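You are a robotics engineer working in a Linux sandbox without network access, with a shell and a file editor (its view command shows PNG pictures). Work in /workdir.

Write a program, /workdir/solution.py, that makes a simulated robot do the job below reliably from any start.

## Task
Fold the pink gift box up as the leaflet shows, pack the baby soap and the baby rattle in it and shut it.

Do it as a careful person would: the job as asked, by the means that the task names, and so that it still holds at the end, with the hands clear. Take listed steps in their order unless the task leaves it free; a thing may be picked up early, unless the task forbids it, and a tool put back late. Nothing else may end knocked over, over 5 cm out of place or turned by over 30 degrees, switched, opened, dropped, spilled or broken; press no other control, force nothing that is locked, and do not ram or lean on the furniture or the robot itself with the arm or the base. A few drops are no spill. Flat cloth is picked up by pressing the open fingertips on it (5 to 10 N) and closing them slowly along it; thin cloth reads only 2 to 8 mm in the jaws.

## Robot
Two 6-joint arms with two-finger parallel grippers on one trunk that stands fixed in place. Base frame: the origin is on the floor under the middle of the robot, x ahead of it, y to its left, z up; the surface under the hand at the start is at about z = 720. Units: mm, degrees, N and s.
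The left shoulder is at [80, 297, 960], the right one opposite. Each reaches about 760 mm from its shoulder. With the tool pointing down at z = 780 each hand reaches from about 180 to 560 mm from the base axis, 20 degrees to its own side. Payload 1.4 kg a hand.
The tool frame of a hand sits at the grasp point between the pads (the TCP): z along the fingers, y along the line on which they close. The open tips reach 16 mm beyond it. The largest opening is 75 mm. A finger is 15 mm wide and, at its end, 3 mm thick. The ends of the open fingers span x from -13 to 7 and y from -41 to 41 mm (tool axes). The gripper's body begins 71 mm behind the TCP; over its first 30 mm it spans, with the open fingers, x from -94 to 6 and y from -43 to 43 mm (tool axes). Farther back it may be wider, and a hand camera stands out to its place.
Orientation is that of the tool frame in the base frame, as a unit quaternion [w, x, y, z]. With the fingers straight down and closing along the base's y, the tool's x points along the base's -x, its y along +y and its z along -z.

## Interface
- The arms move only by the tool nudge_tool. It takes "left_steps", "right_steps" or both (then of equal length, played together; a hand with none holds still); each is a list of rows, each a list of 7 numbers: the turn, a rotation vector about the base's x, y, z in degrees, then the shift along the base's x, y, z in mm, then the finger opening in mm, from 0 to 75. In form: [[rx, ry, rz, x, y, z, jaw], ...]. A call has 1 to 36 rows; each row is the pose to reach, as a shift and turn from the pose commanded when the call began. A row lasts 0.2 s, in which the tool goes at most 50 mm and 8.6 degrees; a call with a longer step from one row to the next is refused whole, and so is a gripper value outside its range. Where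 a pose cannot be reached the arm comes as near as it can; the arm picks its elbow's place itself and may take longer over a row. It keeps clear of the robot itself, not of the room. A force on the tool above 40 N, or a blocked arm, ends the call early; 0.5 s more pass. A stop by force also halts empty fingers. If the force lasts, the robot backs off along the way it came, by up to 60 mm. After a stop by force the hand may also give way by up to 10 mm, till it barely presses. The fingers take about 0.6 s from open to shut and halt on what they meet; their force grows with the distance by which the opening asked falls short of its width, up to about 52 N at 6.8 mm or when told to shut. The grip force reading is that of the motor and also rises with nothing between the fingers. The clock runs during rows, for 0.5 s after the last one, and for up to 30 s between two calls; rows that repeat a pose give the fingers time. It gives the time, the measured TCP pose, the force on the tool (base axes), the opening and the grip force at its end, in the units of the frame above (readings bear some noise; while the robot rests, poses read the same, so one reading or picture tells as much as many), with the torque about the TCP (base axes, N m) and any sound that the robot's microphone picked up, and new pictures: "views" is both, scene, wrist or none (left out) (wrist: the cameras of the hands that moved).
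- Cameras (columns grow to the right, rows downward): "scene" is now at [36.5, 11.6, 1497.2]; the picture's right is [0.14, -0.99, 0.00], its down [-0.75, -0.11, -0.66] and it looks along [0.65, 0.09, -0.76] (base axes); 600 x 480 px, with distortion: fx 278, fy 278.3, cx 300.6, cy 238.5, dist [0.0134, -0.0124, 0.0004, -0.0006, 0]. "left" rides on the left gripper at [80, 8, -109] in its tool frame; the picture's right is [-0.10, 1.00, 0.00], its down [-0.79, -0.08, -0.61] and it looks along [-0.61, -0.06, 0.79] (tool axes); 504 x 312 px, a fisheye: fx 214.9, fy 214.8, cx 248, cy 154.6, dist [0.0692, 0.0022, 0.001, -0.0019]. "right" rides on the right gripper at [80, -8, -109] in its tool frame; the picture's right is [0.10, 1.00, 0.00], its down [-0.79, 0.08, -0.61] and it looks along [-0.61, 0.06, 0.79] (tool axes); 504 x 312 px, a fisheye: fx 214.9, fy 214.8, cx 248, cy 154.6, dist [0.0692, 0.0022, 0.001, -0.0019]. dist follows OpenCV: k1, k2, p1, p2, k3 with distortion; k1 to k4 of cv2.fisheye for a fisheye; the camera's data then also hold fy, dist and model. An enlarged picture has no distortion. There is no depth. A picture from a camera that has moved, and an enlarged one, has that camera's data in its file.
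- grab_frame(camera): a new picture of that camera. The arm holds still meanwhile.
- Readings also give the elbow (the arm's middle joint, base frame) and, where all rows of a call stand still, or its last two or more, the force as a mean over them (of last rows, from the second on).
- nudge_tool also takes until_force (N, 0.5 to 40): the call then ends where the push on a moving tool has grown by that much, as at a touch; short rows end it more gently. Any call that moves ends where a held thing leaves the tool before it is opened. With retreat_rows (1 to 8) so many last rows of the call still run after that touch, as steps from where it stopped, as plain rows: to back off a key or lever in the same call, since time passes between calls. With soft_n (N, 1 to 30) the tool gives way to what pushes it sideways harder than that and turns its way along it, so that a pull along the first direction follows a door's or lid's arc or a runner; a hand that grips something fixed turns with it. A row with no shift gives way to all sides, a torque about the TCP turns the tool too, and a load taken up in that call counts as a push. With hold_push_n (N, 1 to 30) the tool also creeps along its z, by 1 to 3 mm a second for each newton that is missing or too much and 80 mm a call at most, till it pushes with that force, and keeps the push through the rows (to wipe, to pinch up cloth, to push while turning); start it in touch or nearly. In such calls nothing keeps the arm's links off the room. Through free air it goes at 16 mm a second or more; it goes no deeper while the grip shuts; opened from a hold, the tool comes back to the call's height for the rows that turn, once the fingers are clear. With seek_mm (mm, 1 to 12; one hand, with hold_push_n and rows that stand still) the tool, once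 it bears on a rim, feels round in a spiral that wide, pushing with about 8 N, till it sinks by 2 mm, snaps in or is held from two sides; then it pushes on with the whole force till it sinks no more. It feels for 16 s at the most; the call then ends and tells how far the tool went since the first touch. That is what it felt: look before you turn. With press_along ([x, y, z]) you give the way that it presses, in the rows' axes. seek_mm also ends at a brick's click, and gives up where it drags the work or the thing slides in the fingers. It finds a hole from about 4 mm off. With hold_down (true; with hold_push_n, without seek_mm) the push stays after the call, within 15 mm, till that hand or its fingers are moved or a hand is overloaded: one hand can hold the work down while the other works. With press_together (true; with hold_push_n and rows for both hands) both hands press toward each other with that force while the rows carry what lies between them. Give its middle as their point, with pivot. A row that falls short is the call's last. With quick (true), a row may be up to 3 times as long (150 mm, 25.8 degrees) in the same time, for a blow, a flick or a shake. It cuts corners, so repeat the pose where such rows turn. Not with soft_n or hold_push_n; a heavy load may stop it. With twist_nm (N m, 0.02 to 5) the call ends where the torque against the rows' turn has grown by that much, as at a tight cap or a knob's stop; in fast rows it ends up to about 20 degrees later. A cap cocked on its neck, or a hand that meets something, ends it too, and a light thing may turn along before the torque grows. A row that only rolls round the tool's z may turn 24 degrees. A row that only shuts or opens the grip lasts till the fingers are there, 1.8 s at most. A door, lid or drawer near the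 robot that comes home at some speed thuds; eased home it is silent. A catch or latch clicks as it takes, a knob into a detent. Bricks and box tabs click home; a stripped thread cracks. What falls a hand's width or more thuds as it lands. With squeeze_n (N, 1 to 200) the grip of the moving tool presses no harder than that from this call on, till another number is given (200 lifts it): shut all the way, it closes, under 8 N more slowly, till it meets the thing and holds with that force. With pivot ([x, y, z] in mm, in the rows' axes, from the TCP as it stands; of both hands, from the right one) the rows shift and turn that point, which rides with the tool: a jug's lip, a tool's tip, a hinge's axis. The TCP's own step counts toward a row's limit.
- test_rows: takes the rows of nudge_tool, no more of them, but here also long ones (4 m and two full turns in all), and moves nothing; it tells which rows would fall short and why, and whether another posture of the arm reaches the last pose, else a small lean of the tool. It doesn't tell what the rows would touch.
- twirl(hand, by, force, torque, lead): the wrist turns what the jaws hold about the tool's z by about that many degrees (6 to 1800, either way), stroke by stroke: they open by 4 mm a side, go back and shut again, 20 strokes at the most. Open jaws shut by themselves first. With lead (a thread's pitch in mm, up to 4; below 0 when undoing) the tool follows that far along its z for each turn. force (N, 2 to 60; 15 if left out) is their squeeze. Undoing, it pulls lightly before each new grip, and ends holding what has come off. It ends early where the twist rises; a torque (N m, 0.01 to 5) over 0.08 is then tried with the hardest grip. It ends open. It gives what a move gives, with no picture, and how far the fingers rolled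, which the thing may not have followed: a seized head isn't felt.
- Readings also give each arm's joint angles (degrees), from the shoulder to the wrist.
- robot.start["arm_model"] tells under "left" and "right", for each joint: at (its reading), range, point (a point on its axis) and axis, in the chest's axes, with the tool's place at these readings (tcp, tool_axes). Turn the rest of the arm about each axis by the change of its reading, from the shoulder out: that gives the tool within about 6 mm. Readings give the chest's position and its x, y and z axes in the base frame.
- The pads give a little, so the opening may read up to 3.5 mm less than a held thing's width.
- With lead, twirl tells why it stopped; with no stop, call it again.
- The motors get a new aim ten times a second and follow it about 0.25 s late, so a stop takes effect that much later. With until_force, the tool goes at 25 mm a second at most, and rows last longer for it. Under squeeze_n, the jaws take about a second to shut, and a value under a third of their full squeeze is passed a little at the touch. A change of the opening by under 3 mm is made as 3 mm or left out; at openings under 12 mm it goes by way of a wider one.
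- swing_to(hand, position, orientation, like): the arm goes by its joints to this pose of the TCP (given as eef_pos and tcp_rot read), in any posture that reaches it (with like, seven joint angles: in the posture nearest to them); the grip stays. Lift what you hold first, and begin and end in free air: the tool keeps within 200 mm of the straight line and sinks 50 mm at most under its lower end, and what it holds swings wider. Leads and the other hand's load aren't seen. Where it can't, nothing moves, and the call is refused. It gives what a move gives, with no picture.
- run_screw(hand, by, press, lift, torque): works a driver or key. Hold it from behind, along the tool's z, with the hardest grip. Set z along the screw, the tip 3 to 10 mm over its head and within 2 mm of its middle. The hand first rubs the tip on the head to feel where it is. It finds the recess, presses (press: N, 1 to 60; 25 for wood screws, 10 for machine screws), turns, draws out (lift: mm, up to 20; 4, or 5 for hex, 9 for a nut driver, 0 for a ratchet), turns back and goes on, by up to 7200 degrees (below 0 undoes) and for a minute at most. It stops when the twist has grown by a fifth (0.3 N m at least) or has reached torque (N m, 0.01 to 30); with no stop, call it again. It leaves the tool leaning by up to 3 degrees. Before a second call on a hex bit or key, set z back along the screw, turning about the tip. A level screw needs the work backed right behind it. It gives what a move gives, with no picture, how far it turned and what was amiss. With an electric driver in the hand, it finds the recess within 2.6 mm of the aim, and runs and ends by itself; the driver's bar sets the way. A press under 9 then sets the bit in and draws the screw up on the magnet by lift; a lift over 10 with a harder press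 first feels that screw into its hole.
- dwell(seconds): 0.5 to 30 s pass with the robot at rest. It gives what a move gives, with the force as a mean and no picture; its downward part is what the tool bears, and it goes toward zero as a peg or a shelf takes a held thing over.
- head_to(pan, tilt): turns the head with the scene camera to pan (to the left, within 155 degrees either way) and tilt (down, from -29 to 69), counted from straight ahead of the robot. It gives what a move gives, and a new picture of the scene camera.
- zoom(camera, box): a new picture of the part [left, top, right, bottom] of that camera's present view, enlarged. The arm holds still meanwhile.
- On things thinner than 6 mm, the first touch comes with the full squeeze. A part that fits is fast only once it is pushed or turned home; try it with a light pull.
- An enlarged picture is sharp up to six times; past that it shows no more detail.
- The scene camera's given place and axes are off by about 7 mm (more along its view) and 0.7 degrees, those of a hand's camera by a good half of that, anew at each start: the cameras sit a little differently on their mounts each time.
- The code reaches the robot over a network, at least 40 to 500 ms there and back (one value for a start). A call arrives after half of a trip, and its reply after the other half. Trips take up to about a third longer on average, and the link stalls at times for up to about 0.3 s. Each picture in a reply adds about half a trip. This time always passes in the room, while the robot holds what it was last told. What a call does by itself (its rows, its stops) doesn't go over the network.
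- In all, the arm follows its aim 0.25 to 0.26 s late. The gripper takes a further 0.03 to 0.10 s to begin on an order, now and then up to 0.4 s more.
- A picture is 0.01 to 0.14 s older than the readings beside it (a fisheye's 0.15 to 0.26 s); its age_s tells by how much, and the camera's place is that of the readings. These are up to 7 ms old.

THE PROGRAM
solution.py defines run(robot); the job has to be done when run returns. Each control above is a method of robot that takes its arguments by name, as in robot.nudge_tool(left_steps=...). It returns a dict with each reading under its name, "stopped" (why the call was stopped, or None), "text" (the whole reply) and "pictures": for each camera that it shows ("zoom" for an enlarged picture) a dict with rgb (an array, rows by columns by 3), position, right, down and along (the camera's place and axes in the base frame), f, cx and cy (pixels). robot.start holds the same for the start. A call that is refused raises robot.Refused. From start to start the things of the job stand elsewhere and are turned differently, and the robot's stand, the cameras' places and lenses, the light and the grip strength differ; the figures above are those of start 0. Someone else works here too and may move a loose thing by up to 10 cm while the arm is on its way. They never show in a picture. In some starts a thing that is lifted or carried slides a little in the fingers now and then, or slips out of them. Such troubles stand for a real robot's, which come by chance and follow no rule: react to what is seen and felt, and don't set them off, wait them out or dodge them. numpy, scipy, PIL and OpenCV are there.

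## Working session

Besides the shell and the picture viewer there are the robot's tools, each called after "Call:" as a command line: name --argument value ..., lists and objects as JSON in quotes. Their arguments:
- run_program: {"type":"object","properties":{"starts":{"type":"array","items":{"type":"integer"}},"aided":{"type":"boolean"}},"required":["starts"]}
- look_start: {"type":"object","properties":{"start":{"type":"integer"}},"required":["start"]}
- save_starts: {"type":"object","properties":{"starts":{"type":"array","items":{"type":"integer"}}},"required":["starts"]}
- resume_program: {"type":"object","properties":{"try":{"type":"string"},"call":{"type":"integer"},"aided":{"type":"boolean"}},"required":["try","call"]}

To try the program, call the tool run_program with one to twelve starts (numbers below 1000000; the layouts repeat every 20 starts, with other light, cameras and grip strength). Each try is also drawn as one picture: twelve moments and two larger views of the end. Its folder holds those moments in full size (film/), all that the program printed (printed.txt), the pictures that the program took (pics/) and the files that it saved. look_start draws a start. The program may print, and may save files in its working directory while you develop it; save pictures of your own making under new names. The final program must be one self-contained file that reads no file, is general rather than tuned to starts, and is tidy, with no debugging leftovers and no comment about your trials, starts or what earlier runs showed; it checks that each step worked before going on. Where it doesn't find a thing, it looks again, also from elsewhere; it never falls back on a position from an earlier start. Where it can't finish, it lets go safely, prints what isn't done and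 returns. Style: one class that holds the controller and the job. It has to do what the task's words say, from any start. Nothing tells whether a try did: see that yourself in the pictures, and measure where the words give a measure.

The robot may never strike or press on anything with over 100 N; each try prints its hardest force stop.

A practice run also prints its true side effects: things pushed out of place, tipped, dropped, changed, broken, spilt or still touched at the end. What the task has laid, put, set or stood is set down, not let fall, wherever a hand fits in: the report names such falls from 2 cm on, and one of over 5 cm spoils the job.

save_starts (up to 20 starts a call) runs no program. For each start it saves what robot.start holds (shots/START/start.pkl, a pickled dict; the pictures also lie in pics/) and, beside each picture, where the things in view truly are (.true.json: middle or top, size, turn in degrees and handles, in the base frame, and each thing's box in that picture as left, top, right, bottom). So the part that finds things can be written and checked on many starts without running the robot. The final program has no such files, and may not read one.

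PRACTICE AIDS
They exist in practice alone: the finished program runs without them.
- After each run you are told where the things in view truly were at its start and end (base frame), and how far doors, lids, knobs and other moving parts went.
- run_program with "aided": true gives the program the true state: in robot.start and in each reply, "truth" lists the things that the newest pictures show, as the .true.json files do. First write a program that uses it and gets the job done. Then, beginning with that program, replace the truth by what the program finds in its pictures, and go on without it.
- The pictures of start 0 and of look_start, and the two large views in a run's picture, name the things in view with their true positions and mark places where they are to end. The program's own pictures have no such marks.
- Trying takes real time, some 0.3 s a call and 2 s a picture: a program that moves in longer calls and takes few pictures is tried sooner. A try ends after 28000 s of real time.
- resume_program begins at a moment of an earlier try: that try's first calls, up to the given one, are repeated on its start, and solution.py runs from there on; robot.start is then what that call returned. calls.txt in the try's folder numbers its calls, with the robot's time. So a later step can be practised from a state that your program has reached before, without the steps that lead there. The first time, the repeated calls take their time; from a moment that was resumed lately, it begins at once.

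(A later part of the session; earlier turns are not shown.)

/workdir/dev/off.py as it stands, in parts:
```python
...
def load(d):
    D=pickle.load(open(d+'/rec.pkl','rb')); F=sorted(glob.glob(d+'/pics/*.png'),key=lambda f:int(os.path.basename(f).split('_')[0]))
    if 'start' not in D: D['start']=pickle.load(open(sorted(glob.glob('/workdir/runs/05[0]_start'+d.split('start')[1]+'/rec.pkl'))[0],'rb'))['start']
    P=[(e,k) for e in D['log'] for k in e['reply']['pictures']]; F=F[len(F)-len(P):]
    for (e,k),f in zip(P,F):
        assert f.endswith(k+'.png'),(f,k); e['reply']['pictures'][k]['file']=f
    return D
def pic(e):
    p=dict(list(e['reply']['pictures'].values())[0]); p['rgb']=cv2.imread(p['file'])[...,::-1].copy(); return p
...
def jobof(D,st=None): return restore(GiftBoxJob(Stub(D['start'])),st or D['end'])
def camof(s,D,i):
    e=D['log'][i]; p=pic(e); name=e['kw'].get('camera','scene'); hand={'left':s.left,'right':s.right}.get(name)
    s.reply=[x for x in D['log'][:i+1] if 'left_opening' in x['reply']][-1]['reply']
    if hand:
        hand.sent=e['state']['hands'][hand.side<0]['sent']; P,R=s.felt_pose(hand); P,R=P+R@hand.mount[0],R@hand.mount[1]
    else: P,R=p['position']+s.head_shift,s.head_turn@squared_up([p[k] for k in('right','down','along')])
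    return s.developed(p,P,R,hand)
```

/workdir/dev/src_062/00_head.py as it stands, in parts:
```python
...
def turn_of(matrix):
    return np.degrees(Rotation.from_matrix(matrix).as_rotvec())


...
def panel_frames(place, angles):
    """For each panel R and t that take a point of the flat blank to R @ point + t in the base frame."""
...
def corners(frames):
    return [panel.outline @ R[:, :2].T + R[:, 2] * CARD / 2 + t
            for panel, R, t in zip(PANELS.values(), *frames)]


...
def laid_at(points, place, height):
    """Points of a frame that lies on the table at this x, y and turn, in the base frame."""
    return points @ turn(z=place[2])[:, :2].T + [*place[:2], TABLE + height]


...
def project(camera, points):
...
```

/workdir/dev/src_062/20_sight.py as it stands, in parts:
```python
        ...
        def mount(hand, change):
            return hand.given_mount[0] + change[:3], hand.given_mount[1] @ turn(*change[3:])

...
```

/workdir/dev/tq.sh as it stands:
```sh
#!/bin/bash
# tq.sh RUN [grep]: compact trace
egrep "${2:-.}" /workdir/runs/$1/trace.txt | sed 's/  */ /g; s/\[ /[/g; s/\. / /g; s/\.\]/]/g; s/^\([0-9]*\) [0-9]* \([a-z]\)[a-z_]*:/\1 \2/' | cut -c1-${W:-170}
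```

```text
truly, at the end (base frame, mm): pink gift box middle [383.0, 39.0, 721.0], turned 178.0 degrees; screwdriver middle [580.0, -519.0, 731.0], turned 84.0 degrees; pink gift box wall top middle [385.0, 103.0, 775.0], turned to 90.0 degrees (shut 90.0, open 0.0); pink gift box right front ear middle [328.0, 105.0, 748.0], turned to 89.6 degrees (shut 90.0, open 0.0); screwdriver middle [618.0, 401.0, 733.0], turned 42.0 degrees; pink gift box front wall middle [385.0, 106.0, 748.0], turned to 89.5 degrees (shut 90.0, open 0.0); pink gift box inner wall middle [385.0, 99.0, 748.0], turned to 89.2 degrees (shut 90.0, open 0.0); pink gift box lid flap middle [385.0, 95.0, 750.0], turned to 86.4 degrees (shut 90.0, open 0.0); loose right pink cabinet door middle [592.0, 677.0, 855.0], turned 132.0 degrees; pink gift box right side middle [296.0, 42.0, 748.0], turned to 90.4 degrees (shut 90.0, open 0.0); pink gift box right lid wing middle [301.0, 38.0, 754.0], turned to 91.0 degrees (shut 90.0, open 0.0); pink gift box lid middle [382.0, 32.0, 773.0], turned to 93.3 degrees (shut 90.0, open 0.0); pink gift box right back ear middle [324.0, -22.0, 748.0], turned to 89.5 degrees (shut 90.0, open 0.0); pink gift box back wall middle [380.0, -28.0, 748.0], turned to 87.7 degrees (shut 90.0, open 0.0)
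truly, parts that move: pink gift box left back ear turns from 90 (shut) to 0 (open) degrees: 0 at the start, -38 to 158.6 on the way, 89.5 at the end; pink gift box left lid wing turns from 90 (shut) to 0 (open) degrees: 0 at the start, 0 to 160 on the way, 92.2 at the end; pink gift box back wall turns from 90 (shut) to 0 (open) degrees: -0 at the start, -1.4 to 90.5 on the way, 87.7 at the end; pink gift box lid turns from 90 (shut) to 0 (open) degrees: -0 at the start, -0.4 to 93.3 on the way, 93.3 at the end; pink gift box left side turns from 90 (shut) to 0 (open) degrees: -0 at the start, -0 to 149.2 on the way, 89.5 at the end; pink gift box lid flap turns from 90 (shut) to 0 (open) degrees: 0 at the start, 0 to 113.5 on the way, 86.4 at the end; pink gift box right lid wing turns from 90 (shut) to 0 (open) degrees: 0 at the start, 0 to 160.3 on the way, 91 at the end; pink gift box left front ear turns from 90 (shut) to 0 (open) degrees: -0 at the start, -38 to 163.6 on the way, 89.6 at the end
NOTE 217 327.3 stopped in row 10 (left hand): the held thing left the tool; the commanded pose is now the ['stopped in row 10 (left hand): the held thing left the tool; the commanded pose is now the measured one']
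NOTE 534 908.4  ['heard: click, click']
The box is folded, packed and shut.

start 41: the program ran to its end; ended at 1344 s after 796 calls; force stops 0; side effects: none; picture: runs/062_start41/film.png
truly, at the start (base frame, mm): pink gift box middle [366.0, -107.0, 721.0], turned 146.0 degrees; baby soap middle [492.0, 147.0, 729.0], turned -176.0 degrees; pink gift box inside top [365.0, -108.0, 723.0], turned 146.0 degrees; baby rattle middle [459.0, -364.0, 729.0], turned -48.0 degrees; right pink door pivot pin middle [458.0, 650.0, 866.0], slid to -0.0 (shut 0.0, open 8.0); pink gift box lid middle [265.0, -257.0, 721.0], turned to -0.0 degrees (shut 90.0, open 0.0); pink gift box back wall middle [314.0, -184.0, 721.0], turned to -0.0 degrees (shut 90.0, open 0.0); pink gift box left lid wing middle [347.0, -317.0, 721.0], turned to 0.0 degrees (shut 90.0, open 0.0); pink gift box lid flap middle [218.0, -326.0, 721.0], turned to 0.0 degrees (shut 90.0, open 0.0); pink gift box left back ear middle [408.0, -247.0, 721.0], turned to 0.0 degrees (shut 90.0, open 0.0); pink gift box right lid wing middle [179.0, -203.0, 721.0], turned to 0.0 degrees (shut 90.0, open 0.0); pink gift box right back ear middle [221.0, -121.0, 721.0], turned to 0.0 degrees (shut 90.0, open 0.0); pink gift box left side middle [460.0, -170.0, 721.0], turned to -0.0 degrees (shut 90.0, open 0.0); pink gift box right side middle [272.0, -44.0, 721.0], turned to -0.0 degrees (shut 90.0, open 0.0); screwdriver middle [668.0, 401.0, 733.0], turned 42.0 degrees; loose right pink cabinet door middle [642.0, 677.0, 855.0], turned 132.0 degrees
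truly, at the end (base frame, mm): pink gift box middle [377.0, 38.0, 721.0], turned -180.0 degrees; pink gift box wall top middle [377.0, 101.0, 775.0], turned to 78.7 degrees (shut 90.0, open 0.0); pink gift box right front ear middle [320.0, 101.0, 748.0], turned to 89.6 degrees (shut 90.0, open 0.0); screwdriver middle [630.0, -518.0, 731.0], turned 84.0 degrees; pink gift box front wall middle [377.0, 105.0, 748.0], turned to 89.6 degrees (shut 90.0, open 0.0); pink gift box inner wall middle [377.0, 98.0, 750.0], turned to 100.3 degrees (shut 90.0, open 0.0); pink gift box lid flap middle [377.0, 93.0, 751.0], turned to 86.6 degrees (shut 90.0, open 0.0); screwdriver middle [668.0, 401.0, 733.0], turned 42.0 degrees; pink gift box right side middle [291.0, 38.0, 748.0], turned to 90.2 degrees (shut 90.0, open 0.0); pink gift box right lid wing middle [296.0, 33.0, 754.0], turned to 92.2 degrees (shut 90.0, open 0.0); loose right pink cabinet door middle [642.0, 677.0, 855.0], turned 132.0 degrees; pink gift box lid middle [377.0, 31.0, 774.0], turned to 93.2 degrees (shut 90.0, open 0.0); pink gift box right back ear middle [320.0, -26.0, 748.0], turned to 89.5 degrees (shut 90.0, open 0.0)
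truly, parts that move: right pink door pivot pin slides from 0 (shut) to 8 (open) mm: -0 at the start, -0 to -0 on the way, -0 at the end; pink gift box lid turns from 90 (shut) to 0 (open) degrees: -0 at the start, -0.1 to 93.2 on the way, 93.2 at the end; pink gift box back wall turns from 90 (shut) to 0 (open) degrees: -0 at the start, -1.1 to 90.5 on the way, 87.7 at the end; pink gift box left lid wing turns from 90 (shut) to 0 (open) degrees: 0 at the start, 0 to 163.2 on the way, 95.6 at the end; pink gift box lid flap turns from 90 (shut) to 0 (open) degrees: 0 at the start, 0 to 112.5 on the way, 86.6 at the end; pink gift box left back ear turns from 90 (shut) to 0 (open) degrees: 0 at the start, -69.1 to 156.5 on the way, 89.5 at the end; pink gift box right lid wing turns from 90 (shut) to 0 (open) degrees: 0 at the start, 0 to 158 on the way, 92.2 at the end; pink gift box right back ear turns from 90 (shut) to 0 (open) degrees: 0 at the start, -53.3 to 172 on the way, 89.5 at the end
NOTE 318 497.6 stopped in row 17 (left hand): the arm was blocked (hand on something outside); the comman ['stopped in row 17 (left hand): the arm was blocked (hand on something outside); the commanded pose is now the measured one']
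NOTE 319 499.6 stopped in row 4 (left hand): the arm was blocked (hand on something outside); the command ['stopped in row 4 (left hand): the arm was blocked (hand on something outside); the commanded pose is now the measured one']
NOTE 512 824.8 stopped in row 2 (left hand): the held thing left the tool; the commanded pose is now the  ['stopped in row 2 (left hand): the held thing left the tool; the commanded pose is now the measured one']
NOTE 525 855.2  ['heard: click, click']
The box is folded, packed and shut.

start 44: the program ran to its end; ended at 1567 s after 861 calls; force stops 0; side effects: none; picture: runs/062_start44/film.png
truly, at the start (base frame, mm): pink gift box middle [277.0, -57.0, 721.0], turned 143.0 degrees; baby soap middle [494.0, 169.0, 729.0], turned 52.0 degrees; pink gift box inside top [276.0, -58.0, 723.0], turned 143.0 degrees; baby rattle middle [413.0, -407.0, 729.0], turned 72.0 degrees; right pink door handle screw middle [441.0, 633.0, 884.0], turned to 0.0 degrees (shut 0.0, open 720.0); right pink door pivot pin middle [408.0, 649.0, 866.0], slid to -0.0 (shut 0.0, open 8.0); pink gift box left back ear middle [312.0, -199.0, 721.0], turned to 0.0 degrees (shut 90.0, open 0.0); pink gift box back wall middle [221.0, -132.0, 721.0], turned to -0.0 degrees (shut 90.0, open 0.0); pink gift box left lid wing middle [248.0, -265.0, 721.0], turned to 0.0 degrees (shut 90.0, open 0.0); pink gift box left side middle [368.0, -125.0, 721.0], turned to -0.0 degrees (shut 90.0, open 0.0); screwdriver middle [618.0, 401.0, 733.0], turned 42.0 degrees; pink gift box lid middle [168.0, -202.0, 721.0], turned to -0.0 degrees (shut 90.0, open 0.0); loose right pink cabinet door middle [592.0, 677.0, 855.0], turned 132.0 degrees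; pink gift box lid flap middle [118.0, -269.0, 721.0], turned to 0.0 degrees (shut 90.0, open 0.0); pink gift box right back ear middle [131.0, -63.0, 721.0], turned to 0.0 degrees (shut 90.0, open 0.0); pink gift box left front ear middle [423.0, -51.0, 721.0], turned to -0.0 degrees (shut 90.0, open 0.0)
truly, at the end (base frame, mm): pink gift box middle [378.0, 44.0, 721.0], turned -180.0 degrees; screwdriver middle [580.0, -519.0, 731.0], turned 84.0 degrees; pink gift box wall top middle [377.0, 107.0, 775.0], turned to 88.8 degrees (shut 90.0, open 0.0); pink gift box right front ear middle [320.0, 107.0, 748.0], turned to 89.6 degrees (shut 90.0, open 0.0); screwdriver middle [618.0, 401.0, 733.0], turned 42.0 degrees; pink gift box front wall middle [377.0, 110.0, 748.0], turned to 89.5 degrees (shut 90.0, open 0.0); pink gift box inner wall middle [377.0, 103.0, 749.0], turned to 90.4 degrees (shut 90.0, open 0.0); pink gift box lid flap middle [377.0, 99.0, 750.0], turned to 86.2 degrees (shut 90.0, open 0.0); gift box leaflet middle [626.0, -252.0, 853.0], turned -98.0 degrees; loose right pink cabinet door middle [592.0, 677.0, 855.0], turned 132.0 degrees; pink gift box right side middle [291.0, 43.0, 748.0], turned to 90.2 degrees (shut 90.0, open 0.0); pink gift box right lid wing middle [296.0, 38.0, 753.0], turned to 90.3 degrees (shut 90.0, open 0.0); pink gift box lid middle [378.0, 36.0, 773.0], turned to 93.6 degrees (shut 90.0, open 0.0); pink gift box right back ear middle [321.0, -20.0, 748.0], turned to 89.5 degrees (shut 90.0, open 0.0)
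truly, parts that move: right pink door handle screw turns from 0 (shut) to 720 (open) degrees: 0 at the start, 0 to 0 on the way, 0 at the end; right pink door pivot pin slides from 0 (shut) to 8 (open) mm: -0 at the start, -0 to -0 on the way, -0 at the end; pink gift box left back ear turns from 90 (shut) to 0 (open) degrees: 0 at the start, -75.1 to 167.9 on the way, 89.5 at the end; pink gift box back wall turns from 90 (shut) to 0 (open) degrees: -0 at the start, -1.4 to 90.5 on the way, 87.7 at the end; pink gift box left lid wing turns from 90 (shut) to 0 (open) degrees: 0 at the start, 0 to 162.4 on the way, 94.9 at the end; pink gift box left side turns from 90 (shut) to 0 (open) degrees: -0 at the start, -0 to 160 on the way, 89.5 at the end; pink gift box lid turns from 90 (shut) to 0 (open) degrees: -0 at the start, -0.7 to 93.6 on the way, 93.6 at the end; pink gift box lid flap turns from 90 (shut) to 0 (open) degrees: 0 at the start, 0 to 112.6 on the way, 86.2 at the end
NOTE 342 593.3 stopped in row 20 (left hand): the arm was blocked (hand on something outside); the comman ['stopped in row 20 (left hand): the arm was blocked (hand on something outside); the commanded pose is now the measured one']
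NOTE 356 618.0 stopped in row 23 (left hand): the arm was blocked (hand on something outside); the comman ['stopped in row 23 (left hand): the arm was blocked (hand on something outside); the commanded pose is now the measured one']
NOTE 357 620.2 stopped in row 5 (left hand): the arm was blocked (hand on something outside); the command ['stopped in row 5 (left hand): the arm was blocked (hand on something outside); the commanded pose is now the measured one']
NOTE 577 1009.6 stopped in row 2 (left hand): the held thing left the tool; the commanded pose is now the  ['stopped in row 2 (left hand): the held thing left the tool; the commanded pose is now the measured one']
NOTE 590 1041.6  ['heard: click, click']
The box is folded, packed and shut.

start 49: the program ran to its end; ended at 1385 s after 817 calls; force stops 0; side effects: none; picture: runs/062_start49/film.png
truly, at the start (base frame, mm): pink gift box middle [388.0, 127.0, 721.0], turned 155.0 degrees; baby soap middle [602.0, 291.0, 729.0], turned -119.0 degrees; pink gift box inside top [388.0, 126.0, 723.0], turned 155.0 degrees; baby rattle middle [578.0, -238.0, 729.0], turned 117.0 degrees; pink gift box right front ear middle [325.0, 259.0, 721.0], turned to -0.0 degrees (shut 90.0, open 0.0); pink gift box wall top middle [441.0, 239.0, 721.0], turned to -0.0 degrees (shut 90.0, open 0.0); pink gift box front wall middle [428.0, 212.0, 721.0], turned to -0.0 degrees (shut 90.0, open 0.0); pink gift box inner wall middle [453.0, 265.0, 721.0], turned to -0.0 degrees (shut 90.0, open 0.0); pink gift box right side middle [286.0, 175.0, 721.0], turned to -0.0 degrees (shut 90.0, open 0.0); pink gift box right back ear middle [247.0, 92.0, 721.0], turned to 0.0 degrees (shut 90.0, open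 0.0); pink gift box left front ear middle [530.0, 163.0, 721.0], turned to -0.0 degrees (shut 90.0, open 0.0); pink gift box back wall middle [349.0, 43.0, 721.0], turned to -0.0 degrees (shut 90.0, open 0.0); pink gift box left side middle [491.0, 79.0, 721.0], turned to -0.0 degrees (shut 90.0, open 0.0); pink gift box left back ear middle [451.0, -5.0, 721.0], turned to 0.0 degrees (shut 90.0, open 0.0); pink gift box right lid wing middle [218.0, 4.0, 721.0], turned to 0.0 degrees (shut 90.0, open 0.0); pink gift box lid middle [311.0, -37.0, 721.0], turned to -0.0 degrees (shut 90.0, open 0.0)
truly, at the end (base frame, mm): pink gift box middle [377.0, 40.0, 721.0], turned 178.0 degrees; cabinet top panel middle [334.0, -715.0, 740.0], turned -94.0 degrees; pink gift box wall top middle [379.0, 103.0, 775.0], turned to 88.8 degrees (shut 90.0, open 0.0); pink gift box right front ear middle [322.0, 105.0, 748.0], turned to 89.6 degrees (shut 90.0, open 0.0); pink gift box front wall middle [379.0, 106.0, 748.0], turned to 89.5 degrees (shut 90.0, open 0.0); pink gift box inner wall middle [379.0, 99.0, 749.0], turned to 90.5 degrees (shut 90.0, open 0.0); pink gift box lid flap middle [379.0, 95.0, 750.0], turned to 86.4 degrees (shut 90.0, open 0.0); screwdriver middle [680.0, -369.0, 731.0], turned 84.0 degrees; pink gift box right side middle [291.0, 42.0, 748.0], turned to 90.9 degrees (shut 90.0, open 0.0); pink gift box right lid wing middle [296.0, 38.0, 754.0], turned to 92.4 degrees (shut 90.0, open 0.0); pink gift box lid middle [377.0, 33.0, 773.0], turned to 93.3 degrees (shut 90.0, open 0.0); pink gift box right back ear middle [318.0, -22.0, 748.0], turned to 89.5 degrees (shut 90.0, open 0.0); pink gift box back wall middle [375.0, -28.0, 748.0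], turned to 87.7 degrees (shut 90.0, open 0.0)
truly, parts that move: pink gift box right front ear turns from 90 (shut) to 0 (open) degrees: -0 at the start, -55.5 to 172 on the way, 89.6 at the end; pink gift box wall top turns from 90 (shut) to 0 (open) degrees: -0 at the start, -0.1 to 95 on the way, 88.8 at the end; pink gift box front wall turns from 90 (shut) to 0 (open) degrees: -0 at the start, -0.1 to 90.6 on the way, 89.5 at the end; pink gift box inner wall turns from 90 (shut) to 0 (open) degrees: -0 at the start, -0 to 110.3 on the way, 90.5 at the end; pink gift box right side turns from 90 (shut) to 0 (open) degrees: -0 at the start, -0 to 153.9 on the way, 90.9 at the end; pink gift box right back ear turns from 90 (shut) to 0 (open) degrees: 0 at the start, -55.4 to 172 on the way, 89.5 at the end; pink gift box left front ear turns from 90 (shut) to 0 (open) degrees: -0 at the start, -66.2 to 163.1 on the way, 89.6 at the end; pink gift box back wall turns from 90 (shut) to 0 (open) degrees: -0 at the start, -1.2 to 90.5 on the way, 87.7 at the end
NOTE 286 431.4 stopped in row 20 (left hand): the held thing left the tool; the commanded pose is now the ['stopped in row 20 (left hand): the held thing left the tool; the commanded pose is now the measured one']
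NOTE 553 898.6  ['heard: click, click']
NOTE 613 1017.7 stopped in row 10 (right hand): the arm was blocked (hand on something outside); the comma ['stopped in row 10 (right hand): the arm was blocked (hand on something outside); the commanded pose is now the measured one']
The box is folded, packed and shut.

start 51: the program ran to its end; ended at 1944 s after 1164 calls; force stops 1, the hardest at 40 N; side effects: none; picture: runs/062_start51/film.png
truly, at the start (base frame, mm): pink gift box middle [388.0, -67.0, 721.0], turned -165.0 degrees; baby soap middle [601.0, 162.0, 729.0], turned -83.0 degrees; pink gift box inside top [388.0, -69.0, 723.0], turned -165.0 degrees; baby rattle middle [565.0, -427.0, 729.0], turned 126.0 degrees; pink gift box right back ear middle [303.0, -186.0, 721.0], turned to 0.0 degrees (shut 90.0, open 0.0); pink gift box right lid wing middle [338.0, -272.0, 721.0], turned to 0.0 degrees (shut 90.0, open 0.0); pink gift box back wall middle [412.0, -157.0, 721.0], turned to -0.0 degrees (shut 90.0, open 0.0); pink gift box lid middle [436.0, -242.0, 721.0], turned to -0.0 degrees (shut 90.0, open 0.0); pink gift box right side middle [279.0, -97.0, 721.0], turned to -0.0 degrees (shut 90.0, open 0.0); pink gift box lid flap middle [458.0, -322.0, 721.0], turned to 0.0 degrees (shut 90.0, open 0.0); pink gift box left lid wing middle [535.0, -218.0, 721.0], turned to 0.0 degrees (shut 90.0, open 0.0); pink gift box left back ear middle [521.0, -127.0, 721.0], turned to 0.0 degrees (shut 90.0, open 0.0); pink gift box right front ear middle [254.0, -8.0, 721.0], turned to -0.0 degrees (shut 90.0, open 0.0); right pink door pivot pin middle [508.0, 599.0, 866.0], slid to -0.0 (shut 0.0, open 8.0); pink gift box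 front wall middle [363.0, 23.0, 721.0], turned to -0.0 degrees (shut 90.0, open 0.0); pink gift box left side middle [497.0, -37.0, 721.0], turned to -0.0 degrees (shut 90.0, open 0.0)
truly, at the end (base frame, mm): pink gift box middle [379.0, 36.0, 721.0], turned -180.0 degrees; pink gift box wall top middle [379.0, 100.0, 774.0], turned to 91.1 degrees (shut 90.0, open 0.0); pink gift box right front ear middle [322.0, 99.0, 748.0], turned to 89.6 degrees (shut 90.0, open 0.0); pink gift box front wall middle [379.0, 103.0, 748.0], turned to 89.5 degrees (shut 90.0, open 0.0); pink gift box inner wall middle [379.0, 96.0, 748.0], turned to 88.2 degrees (shut 90.0, open 0.0); pink gift box lid flap middle [379.0, 91.0, 749.0], turned to 85.7 degrees (shut 90.0, open 0.0); screwdriver middle [680.0, -569.0, 731.0], turned 84.0 degrees; pink gift box right side middle [293.0, 36.0, 748.0], turned to 90.5 degrees (shut 90.0, open 0.0); pink gift box right lid wing middle [298.0, 31.0, 753.0], turned to 91.9 degrees (shut 90.0, open 0.0); pink gift box lid middle [379.0, 29.0, 773.0], turned to 94.0 degrees (shut 90.0, open 0.0); pink gift box right back ear middle [323.0, -28.0, 748.0], turned to 89.5 degrees (shut 90.0, open 0.0); pink gift box back wall middle [380.0, -31.0, 748.0], turned to 87.7 degrees (shut 90.0, open 0.0)
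truly, parts that move: pink gift box right back ear turns from 90 (shut) to 0 (open) degrees: 0 at the start, -59 to 172 on the way, 89.5 at the end; pink gift box right lid wing turns from 90 (shut) to 0 (open) degrees: 0 at the start, 0 to 157.1 on the way, 91.9 at the end; pink gift box back wall turns from 90 (shut) to 0 (open) degrees: -0 at the start, -1.2 to 90.5 on the way, 87.7 at the end; pink gift box lid turns from 90 (shut) to 0 (open) degrees: -0 at the start, -0.2 to 94 on the way, 94 at the end; pink gift box right side turns from 90 (shut) to 0 (open) degrees: -0 at the start, -0 to 155 on the way, 90.5 at the end; pink gift box lid flap turns from 90 (shut) to 0 (open) degrees: 0 at the start, 0 to 111.5 on the way, 85.7 at the end; pink gift box left lid wing turns from 90 (shut) to 0 (open) degrees: 0 at the start, 0 to 163.1 on the way, 95.2 at the end; pink gift box left back ear turns from 90 (shut) to 0 (open) degrees: 0 at the start, -63.5 to 163.1 on the way, 89.5 at the end
NOTE 279 456.8 stopped in row 8 (left hand): the force on the tool passed its limit at 40 N (the readings ['stopped in row 8 (left hand): the force on the tool passed its limit at 40 N (the readings are from after the stop); the commanded pose is now the mea']
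Trouble in the step "fold up the sides": stopped in row 8 (left hand): the force on the tool passed its limit at 40 N (the readings are from after the stop); the commanded pose is now the measured one
   at call 279
NOTE 345 555.9 stopped in row 20 (left hand): the arm was blocked (hand on something outside); the comman ['stopped in row 20 (left hand): the arm was blocked (hand on something outside); the commanded pose is now the measured one']
NOTE 346 558.0 stopped in row 5 (left hand): the arm was blocked (hand on something outside); the command ['stopped in row 5 (left hand): the arm was blocked (hand on something outside); the commanded pose is now the measured one']
NOTE 591 964.1 stopped in row 2 (left hand): the held thing left the tool; the commanded pose is now the  ['stopped in row 2 (left hand): the held thing left the tool; the commanded pose is now the measured one']
Trouble in the step "lock the front wall": the tabs have not clicked home
   at call 636
NOTE 666 1125.2  ['heard: click, click']
NOTE 738 1261.5 stopped in row 10 (right hand): the arm was blocked (hand on something outside); the comma ['stopped in row 10 (right hand): the arm was blocked (hand on something outside); the commanded pose is now the measured one']
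NOTE 739 1263.2 stopped in row 3 (right hand): the arm was blocked (hand on something outside); the comman ['stopped in row 3 (right hand): the arm was blocked (hand on something outside); the commanded pose is now the measured one']
Trouble in the step "pack the things": the things do not lie in the box
   at call 945
Trouble in the step "pack the things": the things do not lie in the box
   at call 1037
The box is folded, packed and shut.

start 53: the program ran to its end; ended at 946 s after 581 calls; force stops 1, the hardest at 40 N; side effects: none; picture: runs/062_start53/film.png
truly, at the start (base frame, mm): pink gift box middle [467.0, -39.0, 721.0], turned 151.0 degrees; baby soap middle [633.0, 181.0, 729.0], turned 73.0 degrees; pink gift box inside top [466.0, -40.0, 723.0], turned 151.0 degrees; baby rattle middle [644.0, -381.0, 729.0], turned 114.0 degrees; pink gift box lid flap middle [339.0, -271.0, 721.0], turned to 0.0 degrees (shut 90.0, open 0.0); pink gift box lid middle [380.0, -198.0, 721.0], turned to -0.0 degrees (shut 90.0, open 0.0); pink gift box left lid wing middle [467.0, -249.0, 721.0], turned to 0.0 degrees (shut 90.0, open 0.0); pink gift box right lid wing middle [289.0, -151.0, 721.0], turned to 0.0 degrees (shut 90.0, open 0.0); pink gift box right front ear middle [412.0, 97.0, 721.0], turned to -0.0 degrees (shut 90.0, open 0.0)
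truly, at the end (base frame, mm): pink gift box middle [380.0, 57.0, 722.0], turned 174.0 degrees; baby soap middle [410.0, 394.0, 729.0], turned 90.0 degrees; pink gift box inside top [380.0, 55.0, 723.0], turned 174.0 degrees; baby rattle middle [644.0, -381.0, 729.0], turned 114.0 degrees; pink gift box lid flap middle [351.0, -206.0, 722.0], turned to 0.1 degrees (shut 90.0, open 0.0); pink gift box wall top middle [391.0, 154.0, 767.0], turned to 55.6 degrees (shut 90.0, open 0.0); pink gift box inner wall middle [388.0, 128.0, 777.0], turned to 56.8 degrees (shut 90.0, open 0.0); pink gift box right front ear middle [331.0, 126.0, 748.0], turned to 89.4 degrees (shut 90.0, open 0.0); pink gift box front wall middle [390.0, 139.0, 743.0], turned to 52.1 degrees (shut 90.0, open 0.0); pink gift box lid middle [360.0, -123.0, 721.0], turned to -0.0 degrees (shut 90.0, open 0.0); pink gift box right lid wing middle [259.0, -115.0, 722.0], turned to 0.1 degrees (shut 90.0, open 0.0); pink gift box left front ear middle [444.0, 114.0, 748.0], turned to 88.9 degrees (shut 90.0, open 0.0); pink gift box left lid wing middle [461.0, -138.0, 722.0], turned to 0.1 degrees (shut 90.0, open 0.0); pink gift box right side middle [295.0, 66.0, 748.0], turned to 90.6 degrees (shut 90.0, open 0.0); pink gift box back wall middle [370.0, -36.0, 722.0], turned to -0.0 degrees (shut 90.0, open 0.0)
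truly, parts that move: pink gift box lid flap turns from 90 (shut) to 0 (open) degrees: 0 at the start, 0 to 0.1 on the way, 0.1 at the end; pink gift box lid turns from 90 (shut) to 0 (open) degrees: -0 at the start, -0.1 to 0.4 on the way, -0 at the end; pink gift box left lid wing turns from 90 (shut) to 0 (open) degrees: 0 at the start, 0 to 0.1 on the way, 0.1 at the end; pink gift box right lid wing turns from 90 (shut) to 0 (open) degrees: 0 at the start, 0 to 0.1 on the way, 0.1 at the end; pink gift box right front ear turns from 90 (shut) to 0 (open) degrees: -0 at the start, -57.4 to 172 on the way, 89.4 at the end; pink gift box back wall turns from 90 (shut) to 0 (open) degrees: -0 at the start, -1.2 to 1 on the way, -0 at the end; pink gift box left back ear turns from 90 (shut) to 0 (open) degrees: 0 at the start, -64.5 to 160.9 on the way, 84.9 at the end; pink gift box right back ear turns from 90 (shut) to 0 (open) degrees: 0 at the start, -57.4 to 169.2 on the way, 83.3 at the end
NOTE 255 394.8 stopped in row 20 (left hand): the held thing left the tool; the commanded pose is now the ['stopped in row 20 (left hand): the held thing left the tool; the commanded pose is now the measured one']
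NOTE 286 452.6 stopped in row 10 (left hand): the arm was blocked (hand on something outside); the comman ['stopped in row 10 (left hand): the arm was blocked (hand on something outside); the commanded pose is now the measured one']
NOTE 523 860.0 stopped in row 2 (left hand): the held thing left the tool; the commanded pose is now the  ['stopped in row 2 (left hand): the held thing left the tool; the commanded pose is now the measured one']
NOTE 540 896.6 stopped in row 1 (right hand): the force on the tool passed its limit at 40 N (the reading ['stopped in row 1 (right hand): the force on the tool passed its limit at 40 N (the readings are from after the stop); the commanded pose is now the me']
Trouble in the step "lock the front wall": stopped in row 1 (right hand): the force on the tool passed its limit at 40 N (the readings are from after the stop); the commanded pose is now the measured one
   at call 540
Trouble in the step "lock the front wall": the right hand cannot reach [369.  27. 817.]
   at call 559
Trouble in the step "lock the front wall": the right hand cannot reach [369.  27. 817.]
   at call 565
Trouble in the step "lock the front wall": the right hand cannot reach [369.  27. 817.]
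   at call 571
Trouble in the step "lock the front wall": the right hand cannot reach [369.  27. 817.]
   at call 577
Not done: lock the front wall; fold the wings and the flap; raise the back wall; pack the things; shut the lid

start 54: the program ran to its end; ended at 1381 s after 828 calls; force stops 0; side effects: none; picture: runs/062_start54/film.png
truly, at the start (base frame, mm): pink gift box middle [388.0, -97.0, 721.0], turned -147.0 degrees; baby soap middle [516.0, 106.0, 729.0], turned 102.0 degrees; pink gift box inside top [389.0, -99.0, 723.0], turned -147.0 degrees; baby rattle middle [541.0, -440.0, 729.0], turned 20.0 degrees; right pink door pivot pin middle [458.0, 600.0, 866.0], slid to -0.0 (shut 0.0, open 8.0); loose right pink cabinet door middle [642.0, 627.0, 855.0], turned 132.0 degrees; screwdriver middle [668.0, 351.0, 733.0], turned 42.0 degrees; cabinet top panel middle [284.0, -915.0, 740.0], turned -94.0 degrees; pink gift box right lid wing middle [402.0, -307.0, 721.0], turned to 0.0 degrees (shut 90.0, open 0.0); screwdriver middle [630.0, -568.0, 731.0], turned 84.0 degrees; loose left teal cabinet door middle [694.0, 610.0, 750.0], turned 117.0 degrees; loose right teal cabinet door middle [711.0, 637.0, 776.0], turned 116.0 degrees; pink gift box right back ear middle [343.0, -236.0, 721.0], turned to 0.0 degrees (shut 90.0, open 0.0); loose left pink cabinet door middle [736.0, 640.0, 802.0], turned 117.0 degrees; pink gift box lid flap middle [531.0, -320.0, 721.0], turned to 0.0 degrees (shut 90.0, open 0.0)
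truly, at the end (base frame, mm): pink gift box middle [375.0, 36.0, 721.0], turned 180.0 degrees; pink gift box wall top middle [375.0, 100.0, 774.0], turned to 93.8 degrees (shut 90.0, open 0.0); pink gift box front wall middle [375.0, 103.0, 748.0], turned to 89.5 degrees (shut 90.0, open 0.0); screwdriver middle [630.0, -568.0, 731.0], turned 84.0 degrees; pink gift box inner wall middle [375.0, 96.0, 748.0], turned to 85.4 degrees (shut 90.0, open 0.0); pink gift box lid flap middle [375.0, 91.0, 750.0], turned to 86.3 degrees (shut 90.0, open 0.0); loose right pink cabinet door middle [642.0, 627.0, 855.0], turned 132.0 degrees; screwdriver middle [668.0, 351.0, 733.0], turned 42.0 degrees; pink gift box right side middle [289.0, 37.0, 748.0], turned to 91.3 degrees (shut 90.0, open 0.0); pink gift box right lid wing middle [294.0, 32.0, 753.0], turned to 91.8 degrees (shut 90.0, open 0.0); pink gift box lid middle [375.0, 29.0, 773.0], turned to 93.5 degrees (shut 90.0, open 0.0); pink gift box right back ear middle [318.0, -27.0, 747.0], turned to 89.5 degrees (shut 90.0, open 0.0); pink gift box back wall middle [375.0, -31.0, 748.0], turned to 87.7 degrees (shut 90.0, open 0.0)
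truly, parts that move: right pink door pivot pin slides from 0 (shut) to 8 (open) mm: -0 at the start, -0 to -0 on the way, -0 at the end; pink gift box right lid wing turns from 90 (shut) to 0 (open) degrees: 0 at the start, 0 to 157.6 on the way, 91.8 at the end; pink gift box right back ear turns from 90 (shut) to 0 (open) degrees: 0 at the start, -61.6 to 170 on the way, 89.5 at the end; pink gift box lid flap turns from 90 (shut) to 0 (open) degrees: 0 at the start, 0 to 117.6 on the way, 86.3 at the end; pink gift box inner wall turns from 90 (shut) to 0 (open) degrees: -0 at the start, -0.1 to 104.7 on the way, 85.4 at the end; pink gift box lid turns from 90 (shut) to 0 (open) degrees: -0 at the start, -0.1 to 93.5 on the way, 93.5 at the end; pink gift box right side turns from 90 (shut) to 0 (open) degrees: -0 at the start, -0 to 155.8 on the way, 91.3 at the end; pink gift box back wall turns from 90 (shut) to 0 (open) degrees: -0 at the start, -1 to 90.5 on the way, 87.7 at the end
NOTE 286 440.7 stopped in row 10 (left hand): the arm was blocked (hand on something outside); the comman ['stopped in row 10 (left hand): the arm was blocked (hand on something outside); the commanded pose is now the measured one']
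NOTE 308 478.0 stopped in row 17 (left hand): the arm was blocked (hand on something outside); the comman ['stopped in row 17 (left hand): the arm was blocked (hand on something outside); the commanded pose is now the measured one']
NOTE 309 480.1 stopped in row 4 (left hand): the arm was blocked (hand on something outside); the command ['stopped in row 4 (left hand): the arm was blocked (hand on something outside); the commanded pose is now the measured one']
NOTE 551 879.1  ['heard: click, click']
NOTE 611 995.9 stopped in row 10 (right hand): the arm was blocked (hand on something outside); the comma ['stopped in row 10 (right hand): the arm was blocked (hand on something outside); the commanded pose is now the measured one']
NOTE 612 997.5 stopped in row 3 (right hand): the arm was blocked (hand on something outside); the comman ['stopped in row 3 (right hand): the arm was blocked (hand on something outside); the commanded pose is now the measured one']
The box is folded, packed and shut.

start 57: the program ran to its end; ended at 1477 s after 812 calls; force stops 0; side effects: none; picture: runs/062_start57/film.png
truly, at the start (base frame, mm): pink gift box middle [393.0, 119.0, 721.0], turned 165.0 degrees; baby soap middle [528.0, 335.0, 729.0], turned -124.0 degrees; pink gift box inside top [393.0, 117.0, 723.0], turned 165.0 degrees; baby rattle middle [525.0, -255.0, 729.0], turned -16.0 degrees; cabinet top panel middle [334.0, -715.0, 740.0], turned -94.0 degrees; screwdriver middle [680.0, -369.0, 731.0], turned 84.0 degrees; pink gift box lid flap middle [324.0, -137.0, 721.0], turned to 0.0 degrees (shut 90.0, open 0.0); pink gift box right front ear middle [309.0, 238.0, 721.0], turned to -0.0 degrees (shut 90.0, open 0.0); pink gift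 box inner wall middle [434.0, 266.0, 721.0], turned to -0.0 degrees (shut 90.0, open 0.0); pink gift box wall top middle [426.0, 237.0, 721.0], turned to -0.0 degrees (shut 90.0, open 0.0); pink gift box left lid wing middle [443.0, -86.0, 721.0], turned to 0.0 degrees (shut 90.0, open 0.0); pink gift box front wall middle [418.0, 209.0, 721.0], turned to -0.0 degrees (shut 90.0, open 0.0)
truly, at the end (base frame, mm): pink gift box middle [378.0, 45.0, 721.0], turned -180.0 degrees; cabinet top panel middle [334.0, -715.0, 740.0], turned -94.0 degrees; pink gift box wall top middle [377.0, 109.0, 775.0], turned to 87.8 degrees (shut 90.0, open 0.0); pink gift box front wall middle [377.0, 112.0, 748.0], turned to 89.5 degrees (shut 90.0, open 0.0); pink gift box inner wall middle [377.0, 105.0, 749.0], turned to 91.4 degrees (shut 90.0, open 0.0); pink gift box lid flap middle [377.0, 100.0, 750.0], turned to 86.2 degrees (shut 90.0, open 0.0); screwdriver middle [680.0, -369.0, 731.0], turned 84.0 degrees; pink gift box right side middle [292.0, 45.0, 748.0], turned to 91.2 degrees (shut 90.0, open 0.0); pink gift box right lid wing middle [296.0, 40.0, 753.0], turned to 91.4 degrees (shut 90.0, open 0.0); pink gift box lid middle [378.0, 38.0, 773.0], turned to 93.6 degrees (shut 90.0, open 0.0); pink gift box right back ear middle [321.0, -18.0, 747.0], turned to 89.5 degrees (shut 90.0, open 0.0)
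truly, parts that move: pink gift box lid flap turns from 90 (shut) to 0 (open) degrees: 0 at the start, 0 to 111.7 on the way, 86.2 at the end; pink gift box right front ear turns from 90 (shut) to 0 (open) degrees: -0 at the start, -61.3 to 168.9 on the way, 89.6 at the end; pink gift box inner wall turns from 90 (shut) to 0 (open) degrees: -0 at the start, -0 to 106.6 on the way, 91.4 at the end; pink gift box wall top turns from 90 (shut) to 0 (open) degrees: -0 at the start, -0.1 to 96.8 on the way, 87.8 at the end; pink gift box left lid wing turns from 90 (shut) to 0 (open) degrees: 0 at the start, 0 to 163.1 on the way, 95.4 at the end; pink gift box front wall turns from 90 (shut) to 0 (open) degrees: -0 at the start, -0.1 to 90.6 on the way, 89.5 at the end; pink gift box right side turns from 90 (shut) to 0 (open) degrees: -0 at the start, -0 to 155.7 on the way, 91.2 at the end; pink gift box left front ear turns from 90 (shut) to 0 (open) degrees: -0 at the start, -62.5 to 163.6 on the way, 89.6 at the end
NOTE 330 574.8 stopped in row 20 (left hand): the arm was blocked (hand on something outside); the comman ['stopped in row 20 (left hand): the arm was blocked (hand on something outside); the commanded pose is now the measured one']
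NOTE 331 577.0 stopped in row 5 (left hand): the arm was blocked (hand on something outside); the command ['stopped in row 5 (left hand): the arm was blocked (hand on something outside); the commanded pose is now the measured one']
NOTE 527 923.8 stopped in row 2 (left hand): the held thing left the tool; the commanded pose is now the  ['stopped in row 2 (left hand): the held thing left the tool; the commanded pose is now the measured one']
NOTE 541 956.9  ['heard: click, click']
The box is folded, packed and shut.
```

```bash
cd /workdir; W=200 dev/tq.sh 062_start56 | sed 's/array//g' | head -30
```

```text
41 FIND locate:1298 baby soap scene True [476 360 -125] err [0 5.5 2 ] true [462 365 729 -127 0]
42 FIND locate:1298 baby rattle scene True [478 -208 132] err [8.4 7.8 -2 ] true [489 -197 729 134 0]
43 PLAN baby rattle (14, ([0 , -45.2, 19.3]), ([-7.9, -7.9, -89.8]), ([370., -391., 90]), ([0., 0., 32]))
44 p1378 r [-120 170 131][-185 208 131] j75 g0 F[4 2 -1] [306 33 162] 
45 p1379 r [-214 136 111][-280 175 111] j75 g0 F[6 3 0] [306 33 162] 
47 FIND pick_up:1381 baby rattle right True [482 -213 133] err [12.4 2.8 -1 ] true [489 -197 729 134 0]
48 p1384 r [-242 136 62][-278 156 62] j40 g0 F[6 3 0] [306 33 162] 
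49 t1368 r [-242 135 27][-278 155 27] j40 g0 F[-1 0 1] [306 33 162] 
50 t1370 r [-244 135 20][-279 155 20] j40 g0 F[7 5 6] [306 33 162] 
51 t1371 r [-244 135 20][-279 155 20] j40 g0 F[2 1 17] [306 33 162] 
51 TROUBLE RuntimeError('the fingers have not got down beside the baby rattle') ['make_room:1533', 'carry:1418', 'pick_up:1387']
52 l1658 l [154 -407 238][127 -336 238] j75 g0 F[-2 -3 2] [306 33 162] 
53 l1658 r [-244 135 20][-279 155 20] j40 g0 F[3 3 4] [306 33 162] 
54 l1660 r [-238 139 52][-273 159 52] j40 g0 F[-5 -5 -1] [306 33 162] 
55 l1661 r [-239 137 109][-275 157 109] j40 g0 F[1 0 -2] [306 33 162] 
56 l1664 l [151 -392 206][128 -320 206] j75 g0 F[-3 -1 1] [306 33 162] 
57 l1664 r [-106 404 205][-129 476 205] j74 g0 F[-3 1 1] [306 33 162] 
58 FIND locate:1298 baby soap scene True [476 360 -124] err [0 5.5 3 ] true [462 365 729 -127 0]
59 FIND locate:1298 baby rattle scene True [478 -209 131] err [8.4 6.8 -3 ] true [489 -197 729 134 0]
60 PLAN baby rattle (14, ([0 , -45.2, 19.3]), ([-7.9, -7.9, -89.8]), ([370., -391., 90]), ([0., 0., 32]))
61 p1378 r [-120 171 133][-185 211 132] j74 g0 F[5 2 -1] [306 33 162] 
62 p1379 r [-216 136 111][-281 176 111] j74 g0 F[5 3 0] [306 33 162] 
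64 FIND pick_up:1381 baby rattle right True [483 -214 134] err [13.4 1.8 0 ] true [489 -197 729 134 0]
65 p1384 r [-244 137 62][-279 156 62] j40 g0 F[5 4 1] [306 33 162] 
66 t1368 r [-242 136 26][-278 156 26] j40 g0 F[0 0 2] [306 33 162] 
67 t1370 r [-244 135 21][-280 155 20] j40 g0 F[8 6 6] [306 33 162] 
68 t1371 r [-243 135 20][-279 154 20] j40 g0 F[5 3 18] [306 33 162] 
68 TROUBLE RuntimeError('the fingers have not got down beside the baby rattle') ['make_room:1533', 'carry:1418', 'pick_up:1387']
69 l1658 l [148 -394 205][125 -322 204] j75 g0 F[-2 -3 0] [306 33 162] 
70 l1658 r [-244 135 20][-280 154 20] j40 g0 F[2 2 5] [306 33 162] 
```

```bash
cd /workdir; W=160 dev/tq.sh 062_start53 | awk '$1>=519 && $1<=560' | cut -c1-160
```

```text
519 r1165 l [-35 -68 38][-35 -15 93] j75 g0 F[0 -7 -3] [381 40 180] eFR=90.4 front=90.5 eFL=90.4 
520 r1167 l [-37 -67 40][-37 -27 61] j44 g2 F[5 -6 5] [381 40 180] top=56.9 inner=30.1 
521 r1169 l [-38 -67 27][-37 -34 27] j32 g2 F[5 -6 7] [381 40 180] top=96.4 inner=44.7 
522 r1170 l [-37 -68 26][-37 -37 26] j29 g2 F[1 -2 7] [381 40 180] inner=48.1 
524 r1171 l [-37 -68 25][-37 -45 25] j22 g5 F[-1 -2 8] [381 40 180] top=97.7 inner=58.9 
525 r1172 l [-37 -68 24][-37 -45 24] j22 g4 F[-5 3 -1] [381 40 180] 
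526 r1173 l [-37 -67 25][-37 -48 25] j19 g42 F[-3 0 1] [381 40 179] eFR=89.7 top=90.4 inner=70.3 eFL=89.7 
527 r1174 l [-37 -68 26][-37 -50 26] j17 g48 F[1 0 19] [381 40 179] front=89.4 top=84.2 inner=80.5 
528 p1188 r [-1 71 97][5 72 97] j5 g0 F[1 0 -2] [381 40 179] top=81.7 inner=84.1 
529 p1189 r [64 25 109][68 41 96] j19 g0 F[-4 -2 -1] [381 40 179] top=80.2 inner=86.5 
530 p1190 r [53 -42 28][56 -26 15] j19 g0 F[2 3 2] [381 40 179] top=78.9 inner=88.4 
531 p1191 r [49 -54 18][52 -38 4] j20 g0 F[4 15 30] [381 41 178] top=76.4 inner=92.8 
532 p1192 l [-38 -67 25][-38 -53 25] j13 g57 F[-2 -1 0] [381 41 178] front=90.5 top=71.6 inner=100.1 
533 p1193 l [-39 -77 25][-39 -53 25] j24 g0 F[-1 0 -1] [382 44 179] eBR=87.9 front=89 top=73.2 inner=95.9 
534 p1194 l [-39 -79 73][-38 -54 73] j24 g0 F[0 -1 -2] [382 44 179] top=73.7 inner=95.4 
535 p1195 l [-15 -96 38][-16 -78 72] j37 g0 F[2 0 2] [382 44 179] top=74.2 inner=94.8 
536 p1196 l [-10 -71 17][-10 -53 54] j39 g12 F[3 -12 22] [382 45 179] top=77.5 inner=91.6 
537 p1202 r [49 -57 18][53 -41 4] j21 g0 F[2 20 18] [382 45 179] 
538 p1202 l [-10 -71 18][-10 -53 54] j39 g13 F[3 -13 29] [382 45 179] 
539 p1202 l [-9 -70 18][-10 -53 54] j39 g22 F[4 -14 30] [382 45 179] 
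540 p1202 r [50 -57 13][52 -46 4] j13 g0 F[-1 2 2] [382 45 179] 2 back=-1.1 
540 TROUBLE RuntimeError('stopped in row 1 (right hand): the force on the tool passed its limit at 40 N (the readings are from after the stop); the commanded po
541 l1658 l [-10 -76 5][-10 -52 52] j52 g0 F[0 -2 2] [382 49 174] back=-0.1 front=88.1 top=76.1 inner=82 
542 l1660 l [-10 -110 19][-10 -86 66] j52 g0 F[-1 1 -2] [382 52 174] top=75.2 inner=79.3 
543 l1661 l [-10 -110 92][-10 -86 139] j52 g0 F[0 1 -2] [382 52 174] 
544 l1658 r [49 -56 14][51 -46 5] j13 g0 F[2 3 2] [382 52 174] 
545 l1660 r [56 -31 42][58 -21 32] j13 g0 F[-3 -3 -4] [380 57 174] eBR=83.3 front=52.1 top=55.6 inner=56.8 eFL=88.9 
546 l1661 r [51 -35 124][53 -24 114] j13 g0 F[1 0 -3] [380 57 174] 
548 l1664 l [88 -415 203][87 -339 204] j75 g0 F[-2 0 0] [380 57 174] 
550 l1664 r [89 418 204][91 494 204] j75 g0 F[1 -1 -2] [380 57 174] 
559 LOOK front_is_locked:1564 [0, 1] err [1.6 -1.5 -0.2] front=59(52) top=14(56) inner=40(57) eBR=89(83) 
559 TROUBLE RuntimeError('the right hand cannot reach [369 27 817]') ['fold_front:1571', 'hold:935', 'hover:921', 'swing:637', 'joints_for:508']
560 l1658 l [137 -388 205][129 -313 205] j75 g0 F[-3 0 0] [380 57 174] 
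```

```bash
cd /workdir; ls runs/062_start56/pics | head -80 | tr '\n' ' '; cat dev/off.py; cat runs/062_start56/calls.txt | sed -n 40,53p
```

```text
000_left.json 000_left.png 000_right.json 000_right.png 000_scene.json 000_scene.png 006_scene.json 006_scene.png 008_scene.json 008_scene.png 009_zoom.json 009_zoom.png 013_zoom.json 013_zoom.png 014_left.json 014_left.png 018_zoom.json 018_zoom.png 019_left.json 019_left.png 023_zoom.json 023_zoom.png 024_left.json 024_left.png 028_left.json 028_left.png 033_zoom.json 033_zoom.png 034_right.json 034_right.png 038_zoom.json 038_zoom.png 039_right.json 039_right.png 043_zoom.json 043_zoom.png 044_right.json 044_right.png 048_right.json 048_right.png 051_zoom.json 051_zoom.png 052_zoom.json 052_zoom.png 053_zoom.json 053_zoom.png 058_right.json 058_right.png 073_zoom.json 073_zoom.png 074_zoom.json 074_zoom.png 075_zoom.json 075_zoom.png 080_right.json 080_right.png 094_zoom.json 094_zoom.png 095_zoom.json 095_zoom.png 096_zoom.json 096_zoom.png 101_right.json 101_right.png 114_zoom.json 114_zoom.png 115_zoom.json 115_zoom.png 116_zoom.json 116_zoom.png 121_right.json 121_right.png 134_zoom.json 134_zoom.png 135_zoom.json 135_zoom.png 137_zoom.json 137_zoom.png 141_right.json 141_right.png # offline helpers: load(run dir) -> rec with rgb attached
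import pickle,glob,os,sys,numpy as np,cv2
sys.path.insert(0,'/workdir/dev'); from mont import mont
np.set_printoptions(precision=2,suppress=True,linewidth=190)
def source(*extra):
    return ''.join(open(f).read() for f in sorted(glob.glob('/workdir/src/*.py'))+list(extra))
exec(compile(source(),'src','exec'))
def load(d):
    D=pickle.load(open(d+'/rec.pkl','rb')); F=sorted(glob.glob(d+'/pics/*.png'),key=lambda f:int(os.path.basename(f).split('_')[0]))
    if 'start' not in D: D['start']=pickle.load(open(sorted(glob.glob('/workdir/runs/05[0]_start'+d.split('start')[1]+'/rec.pkl'))[0],'rb'))['start']
    P=[(e,k) for e in D['log'] for k in e['reply']['pictures']]; F=F[len(F)-len(P):]
    for (e,k),f in zip(P,F):
        assert f.endswith(k+'.png'),(f,k); e['reply']['pictures'][k]['file']=f
    return D
def pic(e):
    p=dict(list(e['reply']['pictures'].values())[0]); p['rgb']=cv2.imread(p['file'])[...,::-1].copy(); return p
class Stub:
    Refused=KeyError
    def __init__(s,start): s.start=start
def restore(s,st):
    import copy; st=copy.deepcopy(st)
    for k,v in st.items():
        if k=='hands':
            for h,d in zip(s.hands,v): vars(h).update(d)
        elif k=='overview': s.overview=SimpleNamespace(**v,pink=np.zeros((480,600)))
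        elif k=='places':
            for t,p in zip(s.things,v): t.place=p
        else: setattr(s,k,v)
    return s
def jobof(D,st=None): return restore(GiftBoxJob(Stub(D['start'])),st or D['end'])
def camof(s,D,i):
    e=D['log'][i]; p=pic(e); name=e['kw'].get('camera','scene'); hand={'left':s.left,'right':s.right}.get(name)
    s.reply=[x for x in D['log'][:i+1] if 'left_opening' in x['reply']][-1]['reply']
    if hand:
        hand.sent=e['state']['hands'][hand.side<0]['sent']; P,R=s.felt_pose(hand); P,R=P+R@hand.mount[0],R@hand.mount[1]
    else: P,R=p['position']+s.head_shift,s.head_turn@squared_up([p[k] for k in('right','down','along')])
    return s.developed(p,P,R,hand)
40 67.0 s nudge_tool
41 68.3 s zoom
42 69.1 s zoom
43 69.9 s zoom
44 72.8 s nudge_tool
45 75.2 s nudge_tool
46 76.7 s dwell
47 77.1 s grab_frame
48 79.1 s nudge_tool
49 80.8 s nudge_tool
50 82.6 s nudge_tool
51 84.4 s nudge_tool
52 86.1 s nudge_tool
53 88.0 s nudge_tool
```

```bash
cd /workdir; cat > dev/t50.py <<'EOF'
from off import *
D=load('/workdir/runs/062_start56'); L=D['log']
s=jobof(D,L[47]['state']); cam=camof(s,D,46)
for h in s.hands: print(h.name,h.error,h.mount[0]-h.given_mount[0],turn_of(h.given_mount[1].T@h.mount[1]))
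print('head',s.head_shift,turn_of(s.head_turn),s.place,L[47]['true'].get('place'))
th=s.things[1]; print(th.place)
im=pic(L[46])['rgb'].copy(); im=cv2.resize(im,None,fx=2.5,fy=2.5,interpolation=cv2.INTER_CUBIC)
for p in project(cam,laid_at(th.outline[:,1:3],th.place,9)): cv2.circle(im,tuple(np.round((p+.5)*2.5).astype(int)),1,(255,0,0),-1)
for p in project(cam,np.vstack(corners(panel_frames(s.place,s.angles)))): cv2.circle(im,tuple(np.round((p+.5)*2.5).astype(int)),2,(0,0,255),-1)
cv2.imwrite('/tmp/o.png',im[...,::-1])
EOF
cd dev; python3 t50.py
```

```text
left [ 0.01 -0.19 -0.23  1.9   3.79 -1.69  9.74 -6.4  -5.64 -0.33 -0.43 -0.01] [ 6.75 -1.05 -9.57] [ 0.02 -0.21 -0.11]
right [ 0.41 -0.37  0.63 -1.04  1.15 -5.18 -5.98 -0.18 18.17 -0.08 -0.35  0.1 ] [-16.15   0.5   21.95] [ 0.16 -2.06  3.46]
head [-0.51 -7.87 -8.27] [-0.01 -0.03  1.24] [310.95  36.09 162.41] [306.  33. 162.]
[ 482. -213.  133.]
```

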